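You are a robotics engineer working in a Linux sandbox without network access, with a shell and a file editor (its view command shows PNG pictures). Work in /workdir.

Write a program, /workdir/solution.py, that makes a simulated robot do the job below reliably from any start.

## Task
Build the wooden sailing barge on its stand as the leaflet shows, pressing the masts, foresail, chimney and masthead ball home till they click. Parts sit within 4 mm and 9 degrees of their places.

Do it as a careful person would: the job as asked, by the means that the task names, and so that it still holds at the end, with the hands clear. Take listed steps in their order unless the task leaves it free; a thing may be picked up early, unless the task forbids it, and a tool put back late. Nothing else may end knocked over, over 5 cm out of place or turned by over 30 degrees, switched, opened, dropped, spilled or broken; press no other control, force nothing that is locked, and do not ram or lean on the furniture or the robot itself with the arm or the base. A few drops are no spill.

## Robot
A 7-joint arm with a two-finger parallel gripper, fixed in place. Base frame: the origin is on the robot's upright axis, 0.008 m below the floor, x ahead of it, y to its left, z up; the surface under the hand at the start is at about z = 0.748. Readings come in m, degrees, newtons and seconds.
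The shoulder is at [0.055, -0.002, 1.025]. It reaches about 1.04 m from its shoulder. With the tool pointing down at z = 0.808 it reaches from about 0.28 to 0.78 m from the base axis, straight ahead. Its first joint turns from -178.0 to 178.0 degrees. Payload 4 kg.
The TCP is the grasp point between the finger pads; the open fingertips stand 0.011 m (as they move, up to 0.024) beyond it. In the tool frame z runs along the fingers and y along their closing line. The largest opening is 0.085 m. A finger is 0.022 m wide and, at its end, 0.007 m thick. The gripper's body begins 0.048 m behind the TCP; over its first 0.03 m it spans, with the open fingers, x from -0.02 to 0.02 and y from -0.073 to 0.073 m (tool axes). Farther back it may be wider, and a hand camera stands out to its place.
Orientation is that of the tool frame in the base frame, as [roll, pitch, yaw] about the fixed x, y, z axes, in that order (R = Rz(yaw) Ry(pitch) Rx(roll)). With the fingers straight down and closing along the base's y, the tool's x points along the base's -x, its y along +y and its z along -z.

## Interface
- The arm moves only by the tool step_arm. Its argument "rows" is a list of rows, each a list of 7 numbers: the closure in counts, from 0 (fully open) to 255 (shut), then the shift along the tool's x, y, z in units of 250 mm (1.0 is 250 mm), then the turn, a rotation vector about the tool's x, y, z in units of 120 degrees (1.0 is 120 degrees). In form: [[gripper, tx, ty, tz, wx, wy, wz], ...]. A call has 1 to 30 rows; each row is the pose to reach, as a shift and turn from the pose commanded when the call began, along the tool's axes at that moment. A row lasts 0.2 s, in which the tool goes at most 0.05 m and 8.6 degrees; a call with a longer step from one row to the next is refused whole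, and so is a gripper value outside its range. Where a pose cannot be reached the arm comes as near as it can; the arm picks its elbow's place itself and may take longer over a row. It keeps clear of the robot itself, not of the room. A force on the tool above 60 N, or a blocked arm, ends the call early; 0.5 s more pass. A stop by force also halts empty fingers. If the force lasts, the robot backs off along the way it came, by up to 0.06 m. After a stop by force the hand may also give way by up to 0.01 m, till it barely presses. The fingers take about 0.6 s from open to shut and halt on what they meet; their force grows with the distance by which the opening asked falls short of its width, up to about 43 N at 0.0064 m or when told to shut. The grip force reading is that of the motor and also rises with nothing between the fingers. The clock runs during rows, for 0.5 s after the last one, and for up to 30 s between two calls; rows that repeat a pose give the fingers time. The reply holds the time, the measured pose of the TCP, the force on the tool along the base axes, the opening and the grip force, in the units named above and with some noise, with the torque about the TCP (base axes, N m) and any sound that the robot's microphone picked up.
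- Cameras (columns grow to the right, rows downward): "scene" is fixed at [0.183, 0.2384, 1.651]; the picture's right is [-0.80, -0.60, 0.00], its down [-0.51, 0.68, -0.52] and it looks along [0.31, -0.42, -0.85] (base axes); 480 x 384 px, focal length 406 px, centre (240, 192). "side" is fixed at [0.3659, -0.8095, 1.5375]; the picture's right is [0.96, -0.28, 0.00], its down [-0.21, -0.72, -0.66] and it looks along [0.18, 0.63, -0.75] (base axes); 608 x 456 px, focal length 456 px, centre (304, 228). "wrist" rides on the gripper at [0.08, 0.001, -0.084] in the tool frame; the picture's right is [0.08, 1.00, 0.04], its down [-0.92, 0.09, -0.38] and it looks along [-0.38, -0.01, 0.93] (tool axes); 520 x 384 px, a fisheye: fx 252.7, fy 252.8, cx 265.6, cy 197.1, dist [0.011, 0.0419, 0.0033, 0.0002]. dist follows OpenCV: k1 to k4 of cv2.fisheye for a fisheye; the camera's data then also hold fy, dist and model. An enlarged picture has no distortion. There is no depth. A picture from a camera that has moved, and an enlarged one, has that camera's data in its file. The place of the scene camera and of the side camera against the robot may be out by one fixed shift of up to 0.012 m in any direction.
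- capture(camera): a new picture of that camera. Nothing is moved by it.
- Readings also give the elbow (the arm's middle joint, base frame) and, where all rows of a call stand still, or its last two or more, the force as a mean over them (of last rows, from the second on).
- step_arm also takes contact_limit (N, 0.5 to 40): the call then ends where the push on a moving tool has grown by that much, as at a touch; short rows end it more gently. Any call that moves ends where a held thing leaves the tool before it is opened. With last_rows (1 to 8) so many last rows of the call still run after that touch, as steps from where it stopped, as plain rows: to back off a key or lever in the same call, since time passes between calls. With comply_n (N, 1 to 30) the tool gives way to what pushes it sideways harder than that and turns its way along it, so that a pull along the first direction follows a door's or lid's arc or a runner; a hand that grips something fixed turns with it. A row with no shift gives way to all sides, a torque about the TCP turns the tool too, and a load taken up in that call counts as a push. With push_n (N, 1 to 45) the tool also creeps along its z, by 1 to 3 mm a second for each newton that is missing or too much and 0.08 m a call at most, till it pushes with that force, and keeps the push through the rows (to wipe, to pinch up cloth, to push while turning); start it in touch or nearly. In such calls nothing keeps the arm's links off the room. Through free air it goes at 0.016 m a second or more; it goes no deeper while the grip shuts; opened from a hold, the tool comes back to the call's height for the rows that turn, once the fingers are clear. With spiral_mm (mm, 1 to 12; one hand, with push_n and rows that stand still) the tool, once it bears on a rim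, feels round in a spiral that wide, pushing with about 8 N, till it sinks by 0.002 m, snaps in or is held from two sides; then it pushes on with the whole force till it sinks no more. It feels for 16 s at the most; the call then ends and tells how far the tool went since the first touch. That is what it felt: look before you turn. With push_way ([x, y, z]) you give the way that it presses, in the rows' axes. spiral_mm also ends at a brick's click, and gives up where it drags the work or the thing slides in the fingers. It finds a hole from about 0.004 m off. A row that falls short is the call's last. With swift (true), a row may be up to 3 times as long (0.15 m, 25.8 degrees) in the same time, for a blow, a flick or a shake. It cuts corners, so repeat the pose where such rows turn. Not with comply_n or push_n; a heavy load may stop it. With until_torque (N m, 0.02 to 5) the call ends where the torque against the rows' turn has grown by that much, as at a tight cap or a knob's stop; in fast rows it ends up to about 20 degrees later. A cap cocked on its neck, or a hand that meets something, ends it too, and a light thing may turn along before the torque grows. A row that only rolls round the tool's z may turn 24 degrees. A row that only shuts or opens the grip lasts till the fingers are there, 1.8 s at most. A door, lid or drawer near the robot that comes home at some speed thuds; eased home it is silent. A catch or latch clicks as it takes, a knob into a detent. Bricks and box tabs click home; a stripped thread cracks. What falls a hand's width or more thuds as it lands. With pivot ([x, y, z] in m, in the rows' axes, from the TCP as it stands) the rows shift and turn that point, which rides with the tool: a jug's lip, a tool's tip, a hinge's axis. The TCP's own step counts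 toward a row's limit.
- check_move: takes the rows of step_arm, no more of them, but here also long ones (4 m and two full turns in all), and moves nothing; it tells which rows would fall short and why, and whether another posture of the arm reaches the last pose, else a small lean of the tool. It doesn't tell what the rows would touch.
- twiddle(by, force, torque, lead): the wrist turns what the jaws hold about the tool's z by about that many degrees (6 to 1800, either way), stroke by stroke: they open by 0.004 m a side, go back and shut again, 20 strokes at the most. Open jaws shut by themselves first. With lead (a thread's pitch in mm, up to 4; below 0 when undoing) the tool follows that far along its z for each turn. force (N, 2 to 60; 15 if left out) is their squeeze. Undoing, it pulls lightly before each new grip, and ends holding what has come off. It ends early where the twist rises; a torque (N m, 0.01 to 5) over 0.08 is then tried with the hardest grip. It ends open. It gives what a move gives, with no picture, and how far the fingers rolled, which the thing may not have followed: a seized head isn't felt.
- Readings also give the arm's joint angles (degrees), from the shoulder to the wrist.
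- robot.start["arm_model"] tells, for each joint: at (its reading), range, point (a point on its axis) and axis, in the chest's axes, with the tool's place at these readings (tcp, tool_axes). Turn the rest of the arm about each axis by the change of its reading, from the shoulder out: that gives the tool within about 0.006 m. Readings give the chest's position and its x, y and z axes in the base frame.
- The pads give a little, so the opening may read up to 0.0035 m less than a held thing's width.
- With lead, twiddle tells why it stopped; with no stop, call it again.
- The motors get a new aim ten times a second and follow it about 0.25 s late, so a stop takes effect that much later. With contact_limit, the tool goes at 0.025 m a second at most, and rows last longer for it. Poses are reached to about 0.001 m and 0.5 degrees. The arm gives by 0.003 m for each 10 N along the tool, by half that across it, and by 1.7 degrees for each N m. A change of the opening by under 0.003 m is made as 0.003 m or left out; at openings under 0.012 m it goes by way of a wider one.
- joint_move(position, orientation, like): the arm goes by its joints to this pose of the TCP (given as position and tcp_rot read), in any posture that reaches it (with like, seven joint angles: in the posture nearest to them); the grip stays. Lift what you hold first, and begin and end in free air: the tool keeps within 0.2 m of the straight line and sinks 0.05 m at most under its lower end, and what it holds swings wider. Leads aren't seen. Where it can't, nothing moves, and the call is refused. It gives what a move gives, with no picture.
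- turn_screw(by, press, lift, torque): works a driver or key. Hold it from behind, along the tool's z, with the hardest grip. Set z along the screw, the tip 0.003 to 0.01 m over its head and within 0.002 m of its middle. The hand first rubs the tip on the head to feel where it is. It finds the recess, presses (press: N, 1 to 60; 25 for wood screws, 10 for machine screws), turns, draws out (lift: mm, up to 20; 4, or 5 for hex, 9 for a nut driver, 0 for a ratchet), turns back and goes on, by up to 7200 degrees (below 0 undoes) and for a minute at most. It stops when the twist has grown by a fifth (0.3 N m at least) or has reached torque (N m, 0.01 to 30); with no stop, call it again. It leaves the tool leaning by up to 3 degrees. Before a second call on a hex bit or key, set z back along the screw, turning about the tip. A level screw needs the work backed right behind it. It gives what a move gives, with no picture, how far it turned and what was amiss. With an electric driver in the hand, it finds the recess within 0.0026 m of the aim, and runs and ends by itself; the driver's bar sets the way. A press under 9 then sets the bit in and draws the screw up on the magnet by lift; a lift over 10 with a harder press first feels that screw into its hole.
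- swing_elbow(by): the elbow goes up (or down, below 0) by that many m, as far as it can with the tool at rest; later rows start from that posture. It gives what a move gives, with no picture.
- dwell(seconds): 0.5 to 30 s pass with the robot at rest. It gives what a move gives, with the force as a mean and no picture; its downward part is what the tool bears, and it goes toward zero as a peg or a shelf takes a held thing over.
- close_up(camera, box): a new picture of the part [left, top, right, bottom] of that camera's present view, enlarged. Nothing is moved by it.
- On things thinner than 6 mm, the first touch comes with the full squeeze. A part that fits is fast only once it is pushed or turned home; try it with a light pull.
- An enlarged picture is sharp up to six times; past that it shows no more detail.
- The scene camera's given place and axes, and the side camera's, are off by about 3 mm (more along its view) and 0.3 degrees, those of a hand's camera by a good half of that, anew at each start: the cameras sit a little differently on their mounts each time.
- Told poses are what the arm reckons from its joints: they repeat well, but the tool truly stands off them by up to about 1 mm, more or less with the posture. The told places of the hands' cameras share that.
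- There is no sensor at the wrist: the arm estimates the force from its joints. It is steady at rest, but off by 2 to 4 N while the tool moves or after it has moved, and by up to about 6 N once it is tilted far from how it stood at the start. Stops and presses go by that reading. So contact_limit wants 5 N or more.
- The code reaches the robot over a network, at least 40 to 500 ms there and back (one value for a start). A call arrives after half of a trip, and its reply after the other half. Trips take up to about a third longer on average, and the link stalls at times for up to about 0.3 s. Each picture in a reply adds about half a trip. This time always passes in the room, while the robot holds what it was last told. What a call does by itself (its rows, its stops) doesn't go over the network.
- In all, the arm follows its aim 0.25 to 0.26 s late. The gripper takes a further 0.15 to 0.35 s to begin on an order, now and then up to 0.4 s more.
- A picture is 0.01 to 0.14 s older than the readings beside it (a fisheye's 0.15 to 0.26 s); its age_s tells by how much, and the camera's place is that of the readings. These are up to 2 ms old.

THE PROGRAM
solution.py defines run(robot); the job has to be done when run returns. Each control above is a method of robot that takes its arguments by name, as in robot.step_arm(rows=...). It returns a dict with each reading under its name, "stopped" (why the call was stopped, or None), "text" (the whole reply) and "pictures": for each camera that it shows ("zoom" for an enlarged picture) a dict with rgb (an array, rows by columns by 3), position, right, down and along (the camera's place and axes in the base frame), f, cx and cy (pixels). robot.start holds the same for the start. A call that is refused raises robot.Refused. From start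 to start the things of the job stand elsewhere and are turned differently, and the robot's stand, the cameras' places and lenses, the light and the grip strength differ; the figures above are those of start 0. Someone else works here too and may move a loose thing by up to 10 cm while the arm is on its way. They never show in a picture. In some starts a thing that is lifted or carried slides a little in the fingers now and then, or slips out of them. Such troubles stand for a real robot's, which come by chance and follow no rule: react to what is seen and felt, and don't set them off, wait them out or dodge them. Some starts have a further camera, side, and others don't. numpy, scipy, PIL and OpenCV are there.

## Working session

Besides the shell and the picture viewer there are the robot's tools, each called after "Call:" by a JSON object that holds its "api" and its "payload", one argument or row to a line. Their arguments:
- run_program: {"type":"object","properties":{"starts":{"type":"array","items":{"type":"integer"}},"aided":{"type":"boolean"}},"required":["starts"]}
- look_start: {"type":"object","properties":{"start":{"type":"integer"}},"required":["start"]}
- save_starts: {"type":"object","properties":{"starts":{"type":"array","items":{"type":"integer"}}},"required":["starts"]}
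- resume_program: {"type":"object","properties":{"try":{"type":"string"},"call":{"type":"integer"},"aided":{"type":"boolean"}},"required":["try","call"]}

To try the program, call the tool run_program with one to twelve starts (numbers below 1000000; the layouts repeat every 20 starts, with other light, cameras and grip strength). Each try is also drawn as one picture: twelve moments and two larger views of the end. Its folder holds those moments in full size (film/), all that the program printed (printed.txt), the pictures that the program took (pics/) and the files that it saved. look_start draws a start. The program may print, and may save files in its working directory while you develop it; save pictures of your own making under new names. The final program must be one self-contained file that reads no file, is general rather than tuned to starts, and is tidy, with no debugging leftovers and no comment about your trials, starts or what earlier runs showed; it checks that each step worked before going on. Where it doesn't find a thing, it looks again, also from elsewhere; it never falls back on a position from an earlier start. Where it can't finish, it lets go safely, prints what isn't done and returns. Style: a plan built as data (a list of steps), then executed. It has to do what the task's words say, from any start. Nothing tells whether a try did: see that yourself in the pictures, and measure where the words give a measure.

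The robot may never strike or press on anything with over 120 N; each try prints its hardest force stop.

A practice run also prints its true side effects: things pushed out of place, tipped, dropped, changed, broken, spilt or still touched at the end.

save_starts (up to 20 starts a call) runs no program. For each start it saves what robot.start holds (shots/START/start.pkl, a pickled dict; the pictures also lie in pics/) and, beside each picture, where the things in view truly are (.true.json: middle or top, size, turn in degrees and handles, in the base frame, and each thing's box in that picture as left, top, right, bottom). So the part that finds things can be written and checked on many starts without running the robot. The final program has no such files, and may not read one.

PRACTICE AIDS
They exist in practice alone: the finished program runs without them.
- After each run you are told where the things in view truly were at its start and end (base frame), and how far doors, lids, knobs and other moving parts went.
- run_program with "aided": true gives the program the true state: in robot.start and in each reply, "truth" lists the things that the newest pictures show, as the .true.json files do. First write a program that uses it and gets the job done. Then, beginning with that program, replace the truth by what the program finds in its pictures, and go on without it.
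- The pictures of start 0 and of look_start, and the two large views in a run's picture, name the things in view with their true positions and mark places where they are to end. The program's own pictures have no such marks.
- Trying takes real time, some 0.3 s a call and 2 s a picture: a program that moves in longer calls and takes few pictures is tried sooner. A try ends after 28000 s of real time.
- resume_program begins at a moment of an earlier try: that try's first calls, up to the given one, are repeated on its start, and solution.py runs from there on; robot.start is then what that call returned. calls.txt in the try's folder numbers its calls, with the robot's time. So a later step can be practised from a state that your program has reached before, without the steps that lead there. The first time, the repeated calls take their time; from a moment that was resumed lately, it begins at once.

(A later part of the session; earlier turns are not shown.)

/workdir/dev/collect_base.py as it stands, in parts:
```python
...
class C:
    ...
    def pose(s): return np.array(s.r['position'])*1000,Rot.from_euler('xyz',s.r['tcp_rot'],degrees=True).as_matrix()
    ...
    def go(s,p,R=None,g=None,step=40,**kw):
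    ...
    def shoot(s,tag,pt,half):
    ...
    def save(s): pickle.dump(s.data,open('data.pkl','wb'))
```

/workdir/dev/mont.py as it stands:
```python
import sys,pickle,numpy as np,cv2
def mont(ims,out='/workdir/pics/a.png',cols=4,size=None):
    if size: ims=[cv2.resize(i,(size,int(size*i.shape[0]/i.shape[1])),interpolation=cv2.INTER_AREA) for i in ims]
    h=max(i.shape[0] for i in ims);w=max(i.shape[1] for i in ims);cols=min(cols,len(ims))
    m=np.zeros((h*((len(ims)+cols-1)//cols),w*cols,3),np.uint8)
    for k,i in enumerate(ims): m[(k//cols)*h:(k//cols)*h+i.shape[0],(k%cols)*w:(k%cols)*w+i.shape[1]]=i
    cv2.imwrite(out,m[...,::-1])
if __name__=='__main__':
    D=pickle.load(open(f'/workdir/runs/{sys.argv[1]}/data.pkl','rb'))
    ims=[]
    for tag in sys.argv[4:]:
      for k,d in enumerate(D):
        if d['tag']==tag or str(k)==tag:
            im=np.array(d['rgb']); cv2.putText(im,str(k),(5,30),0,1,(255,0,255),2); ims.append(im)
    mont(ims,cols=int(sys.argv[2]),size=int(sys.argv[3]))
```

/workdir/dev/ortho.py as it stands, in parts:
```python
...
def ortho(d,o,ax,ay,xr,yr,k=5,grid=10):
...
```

View /workdir/pics/a.png

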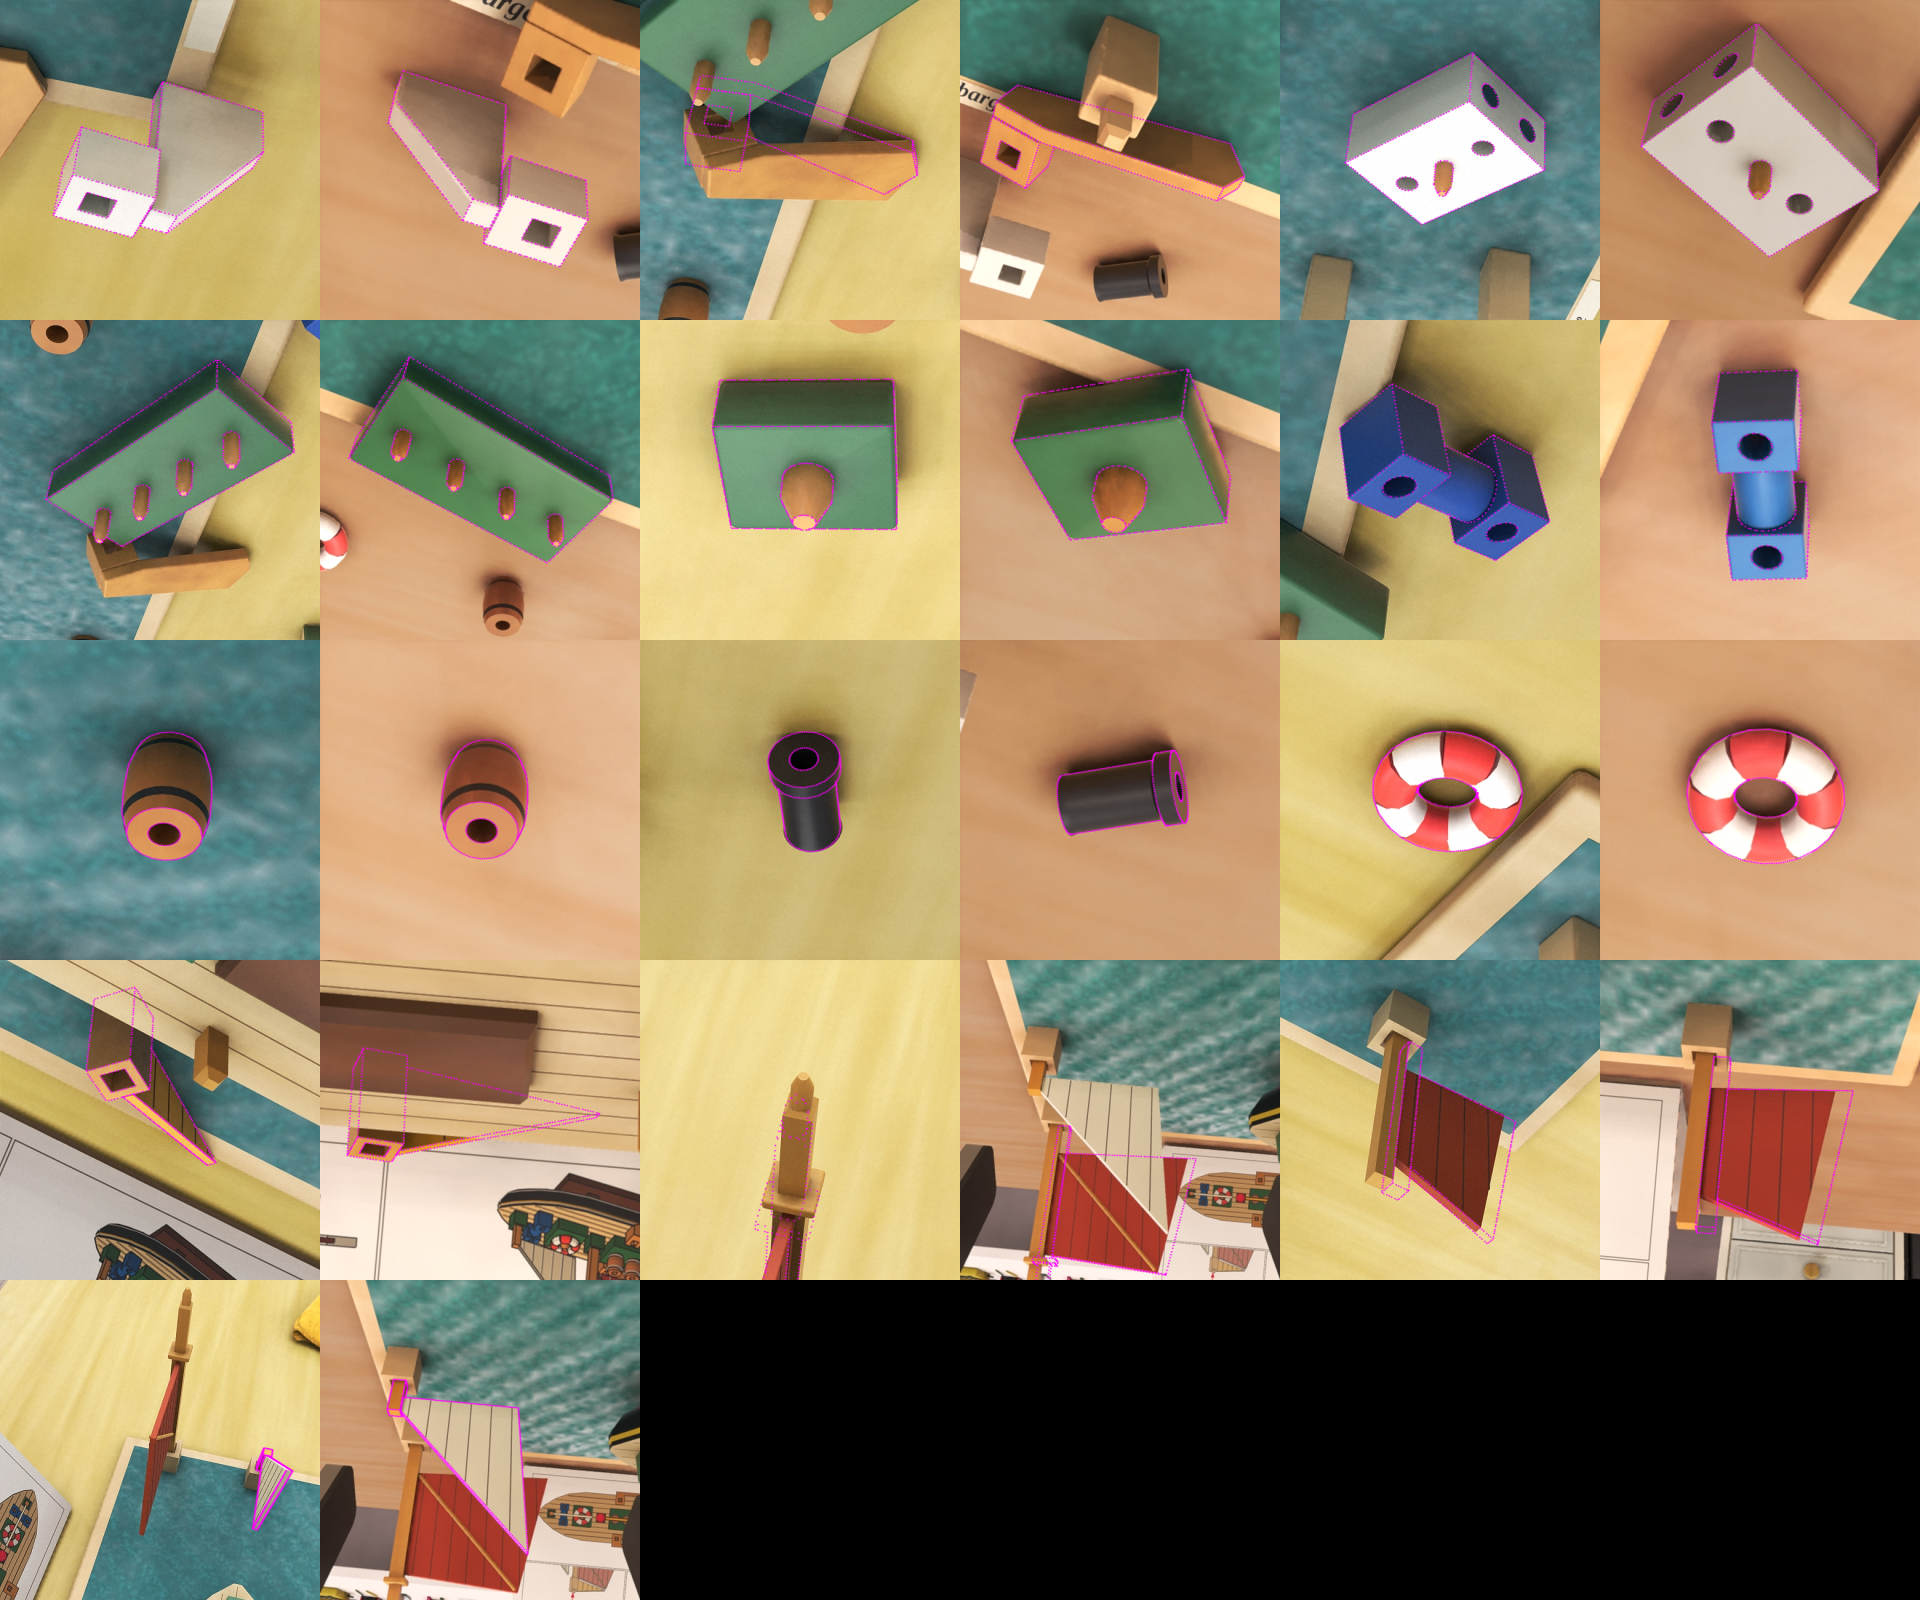

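View /workdir/pics/a.png

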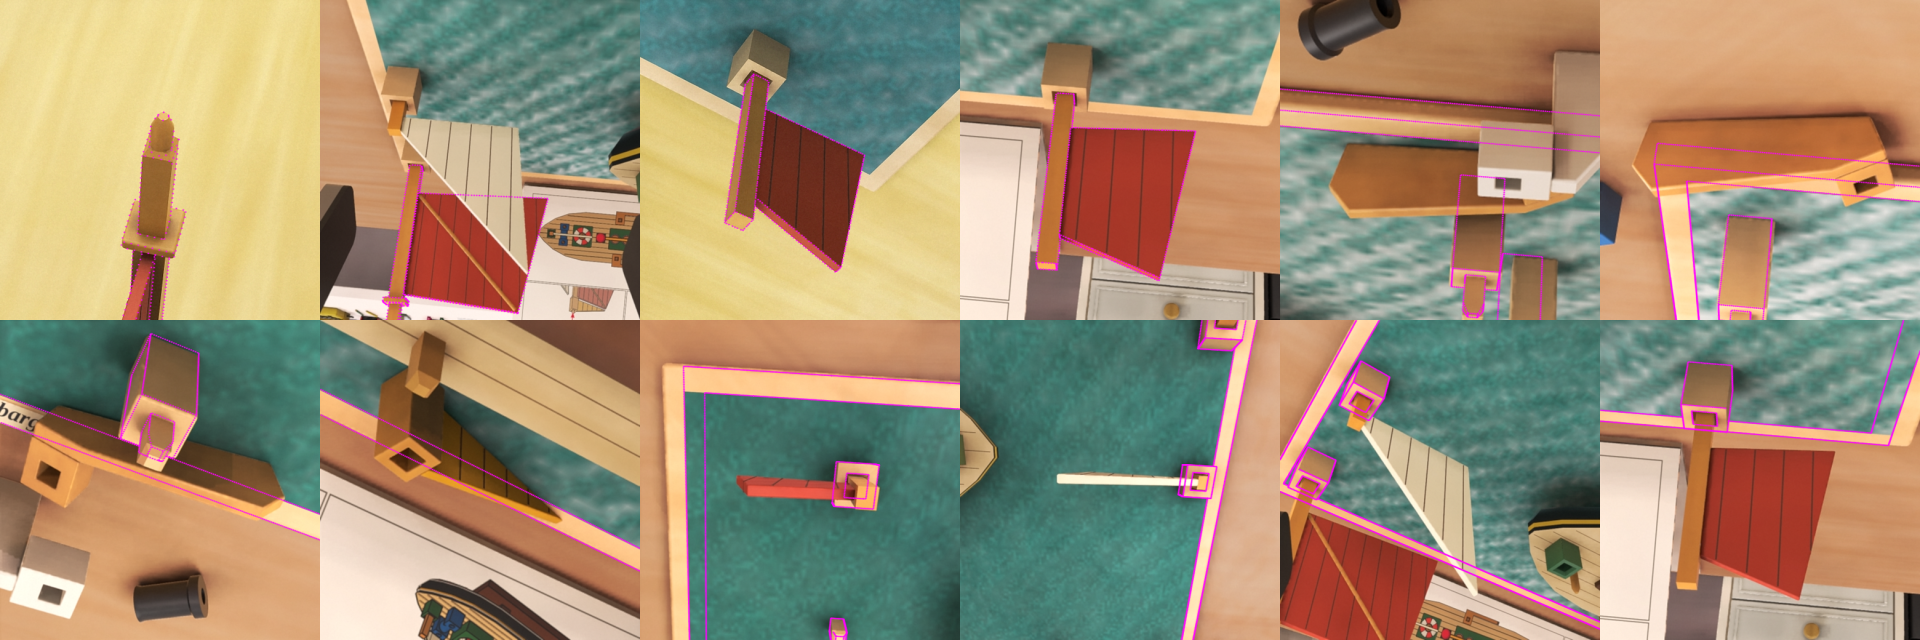

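```bash
cd /workdir
cat dev/collect_base.py > solution.py; cat >> solution.py <<'EOF'
def fixed(c,cam,pt,half,tag):
    w=c.robot.start['pictures'][cam]; q=np.array([w['right'],w['down'],w['along']])@(pt-np.array(w['position'])*1000)
    u=q[:2]/q[2]*w['f']+[w['cx'],w['cy']]; h=half/q[2]*w['f']
    d=dict(c.robot.close_up(camera=cam,box=[float(x) for x in (*(u-h),*(u+h))])['pictures']['zoom']); p,R=c.pose(); d.update(tag=tag,pt=pt,tp=p,tR=R,opening=c.r['opening']); c.data.append(d)
def down(yaw,tilt=0): return (Rot.from_euler('z',yaw,degrees=True)*Rot.from_euler('y',tilt,degrees=True)*Rot.from_euler('x',180,degrees=True)).as_matrix()
def run(robot):
    c=C(robot)
    c.go([420,-440,1000],down(-90))
    c.go([450,-440,1150],down(-15,0),190); c.go(c.p); fixed(c,'side',c.p+[20,0,70],130,'hand')
    c.go([450,-440,1100],down(-100,-45),190); c.go(c.p); fixed(c,'side',c.p-50*c.R[:,2],110,'hand')
    c.go(c.p,g=80); c.go(c.p); fixed(c,'side',c.p-50*c.R[:,2],110,'hand')
    c.go([400,-470,850],down(-60))
    for g in (0,100,180,255):
        c.go([400,-470,790],g=g); c.go(c.p); c.shoot('fingers',c.p+10*c.R[:,2],20+c.r['opening']*500)
        c.go([400,-470,745],step=2,contact_limit=6); c.go([400,-470,790])
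    b=np.array([467.,-394,757])
    c.go([467,-394,850],down(-90),150); c.go(c.p); c.shoot('ball',b,25)
    d=c.data[-1]; a=d['rgb'].astype(float); m=(a[...,0]>1.8*a[...,1]); v,u=np.nonzero(m)
    ray=np.array([(u.mean()+.5-d['cx'])/d['f'],(v.mean()+.5-d['cy'])/d['f'],1])@np.array([d['right'],d['down'],d['along']]); o=np.array(d['position'])*1000+c.R@[.27,-2.2,-2.5]
    b=o+ray*(757-o[2])/ray[2]
    for R,off in ((down(-90,40),60),(down(-20,-30),70)):
        c.go(b-off*R[:,2],R); c.go(c.p); c.shoot('ball',b,20)
    for pt,tag in ((b,'ball'),(np.array([375.,-384,760]),'barrel')):
        c.go([pt[0],pt[1],850],down(-90),150)
        c.go([pt[0],pt[1],776],step=5,contact_limit=6); c.go(c.p,g=255); c.go(c.p+[0,0,50]); c.go(c.p); c.shoot('held',c.p+18*c.R[:,2],22)
        c.go([440,-440,1050]); c.go([440,-520,1150],down(-90,-100)); c.go(c.p); fixed(c,'side',c.p+18*c.R[:,2],25,'under')
        c.go([440,-440,1050],down(-90)); c.go([pt[0],pt[1],800]); c.go([pt[0],pt[1],770],step=2,contact_limit=6); c.go(c.p,g=150); c.go(c.p+[0,0,70])
    c.save()
EOF
```

```text
(no output)
```

Call:
{"api": "run_program", "payload": {
  "starts": [0],
  "aided": true
}}

```text
start 0: the program ran to its end; ended at 131 s after 70 calls; force stops 0; side effects: none; picture: runs/009_start0/film.png
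truly, at the start (base frame, m): rudder middle [0.477, 0.13, 0.779], turned -7.0 degrees; leeboard middle [0.535, 0.16, 0.757], turned 54.0 degrees; leeboard middle [0.484, -0.182, 0.759], turned 7.0 degrees; deck cabin middle [0.552, -0.026, 0.773], turned 142.0 degrees; long hatch cover middle [0.504, -0.254, 0.771], turned -122.0 degrees; toy barrel middle [0.552, -0.317, 0.768], turned -142.0 degrees; toy barrel middle [0.509, -0.086, 0.768], turned 4.0 degrees; toy barrel middle [0.375, -0.384, 0.76], turned 22.0 degrees; toy barrel middle [0.377, -0.184, 0.76], turned 145.0 degrees; short hatch cover middle [0.373, -0.12, 0.762], turned -72.0 degrees; lifebuoy middle [0.503, -0.543, 0.754], turned -98.0 degrees; windlass middle [0.461, -0.335, 0.763], turned -119.0 degrees; topsail middle [0.776, -0.179, 0.771], turned -123.0 degrees; stove chimney middle [0.415, 0.106, 0.756], turned 18.0 degrees; small mast middle [0.746, 0.078, 0.808], turned -89.0 degrees; main mast middle [0.755, -0.441, 0.842], turned -89.0 degrees
truly, at the end (base frame, m): rudder middle [0.477, 0.13, 0.779], turned -7.0 degrees; leeboard middle [0.535, 0.16, 0.757], turned 54.0 degrees; leeboard middle [0.484, -0.182, 0.759], turned 7.0 degrees; deck cabin middle [0.552, -0.026, 0.773], turned 142.0 degrees; long hatch cover middle [0.504, -0.254, 0.771], turned -122.0 degrees; toy barrel middle [0.552, -0.317, 0.768], turned -142.0 degrees; toy barrel middle [0.509, -0.086, 0.768], turned 4.0 degrees; toy barrel middle [0.377, -0.384, 0.76], turned 21.0 degrees; toy barrel middle [0.377, -0.184, 0.76], turned 145.0 degrees; short hatch cover middle [0.373, -0.12, 0.762], turned -72.0 degrees; lifebuoy middle [0.503, -0.543, 0.754], turned -98.0 degrees; windlass middle [0.461,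 -0.335, 0.763], turned -119.0 degrees; topsail middle [0.776, -0.179, 0.771], turned -123.0 degrees; stove chimney middle [0.415, 0.106, 0.756], turned 18.0 degrees; small mast middle [0.746, 0.078, 0.808], turned -89.0 degrees; main mast middle [0.756, -0.441, 0.842], turned -89.0 degrees
```

```bash
cd /workdir; R=$(ls -d runs/*start0 | tail -1); echo $R; grep contact_limit $R/log.txt | sed 's/| joint angles.*chest axes: [^|]*//' | cut -c1-520; python3 dev/mont.py $(basename $R) 5 380 hand fingers ball held under
```

```text
runs/009_start0
go [ 400. -470.  745.] {'contact_limit': 6} [-0.1  0.  14.3] t: 28.6 | position: [0.3999, -0.47, 0.7593] | tcp_rot: [-180.0, 0.1, -60.2] | force: [1.4, 0.7, 0.7] | torque: [-0.17, 0.4, -0.01] | opening: 0.0852 | gripper_force: 0.3 | stopped in row 19: the force on the tool changed by as much as was asked; the commanded pose now lies on the row's line, as far along as the tool got
go [ 400. -470.  745.] {'contact_limit': 6} [ 0.2  0.  24. ] t: 36.8 | position: [0.4002, -0.47, 0.769] | tcp_rot: [-180.0, 0.1, -60.2] | force: [0.4, -0.1, 1.9] | torque: [0.09, 0.18, -0.14] | opening: 0.0524 | gripper_force: 0.1 | stopped in row 14: the force on the tool changed by as much as was asked; the commanded pose now lies on the row's line, as far along as the tool got
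go [ 400. -470.  745.] {'contact_limit': 6} [-0.3  0.3 27.2] t: 44.6 | position: [0.3997, -0.4697, 0.7722] | tcp_rot: [-180.0, 0.1, -60.2] | force: [0.4, -0.7, 2.2] | torque: [0.06, 0.08, 0.09] | opening: 0.0252 | gripper_force: 0.1 | stopped in row 12: the force on the tool changed by as much as was asked; the commanded pose now lies on the row's line, as far along as the tool got
go [ 400. -470.  745.] {'contact_limit': 6} [ 0.  -0.3 27.3] t: 52.3 | position: [0.4, -0.4703, 0.7723] | tcp_rot: [-179.9, 0.1, -60.2] | force: [0.1, -0.4, 1.6] | torque: [0.18, 0.08, -0.02] | opening: 0.0 | gripper_force: 31.7 | stopped in row 12: the force on the tool changed by as much as was asked; the commanded pose now lies on the row's line, as far along as the tool got
go [ 465.8 -397.6  776. ] {'contact_limit': 6} [0.3 3.4 4.6] t: 73.2 | position: [0.4661, -0.3942, 0.7806] | tcp_rot: [-179.7, -4.8, -89.6] | force: [-0.4, 1.2, 5.8] | torque: [0.14, 0.15, 0.06] | opening: 0.0352 | gripper_force: 0.1 
go [ 465.8 -397.6  770. ] {'contact_limit': 6} [-0.8  3.7 11.8] t: 96.5 | position: [0.465, -0.3939, 0.7818] | tcp_rot: [179.9, -4.8, -89.7] | force: [1.7, -0.8, 0.2] | torque: [0.13, 0.26, 0.03] | opening: 0.0168 | gripper_force: 43.0 | stopped in row 14: the force on the tool changed by as much as was asked; the commanded pose now lies on the row's line, as far along as the tool got
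go [ 375. -384.  776.] {'contact_limit': 6} [ 1.1 -0.5 -0.5] t: 105.7 | position: [0.3761, -0.3845, 0.7755] | tcp_rot: [179.9, 0.0, -90.1] | force: [0.9, -0.7, 0.5] | torque: [0.02, 0.23, 0.03] | opening: 0.0348 | gripper_force: 0.1 
go [ 375. -384.  770.] {'contact_limit': 6} [ 1.4 -0.4  5.6] t: 128.2 | position: [0.3764, -0.3844, 0.7756] | tcp_rot: [-179.8, 0.0, -90.0] | force: [1.6, 0.0, 0.6] | torque: [-0.14, 0.46, -0.01] | opening: 0.0184 | gripper_force: 42.5 | stopped in row 16: the force on the tool changed by as much as was asked; the commanded pose now lies on the row's line, as far along as the tool got
```

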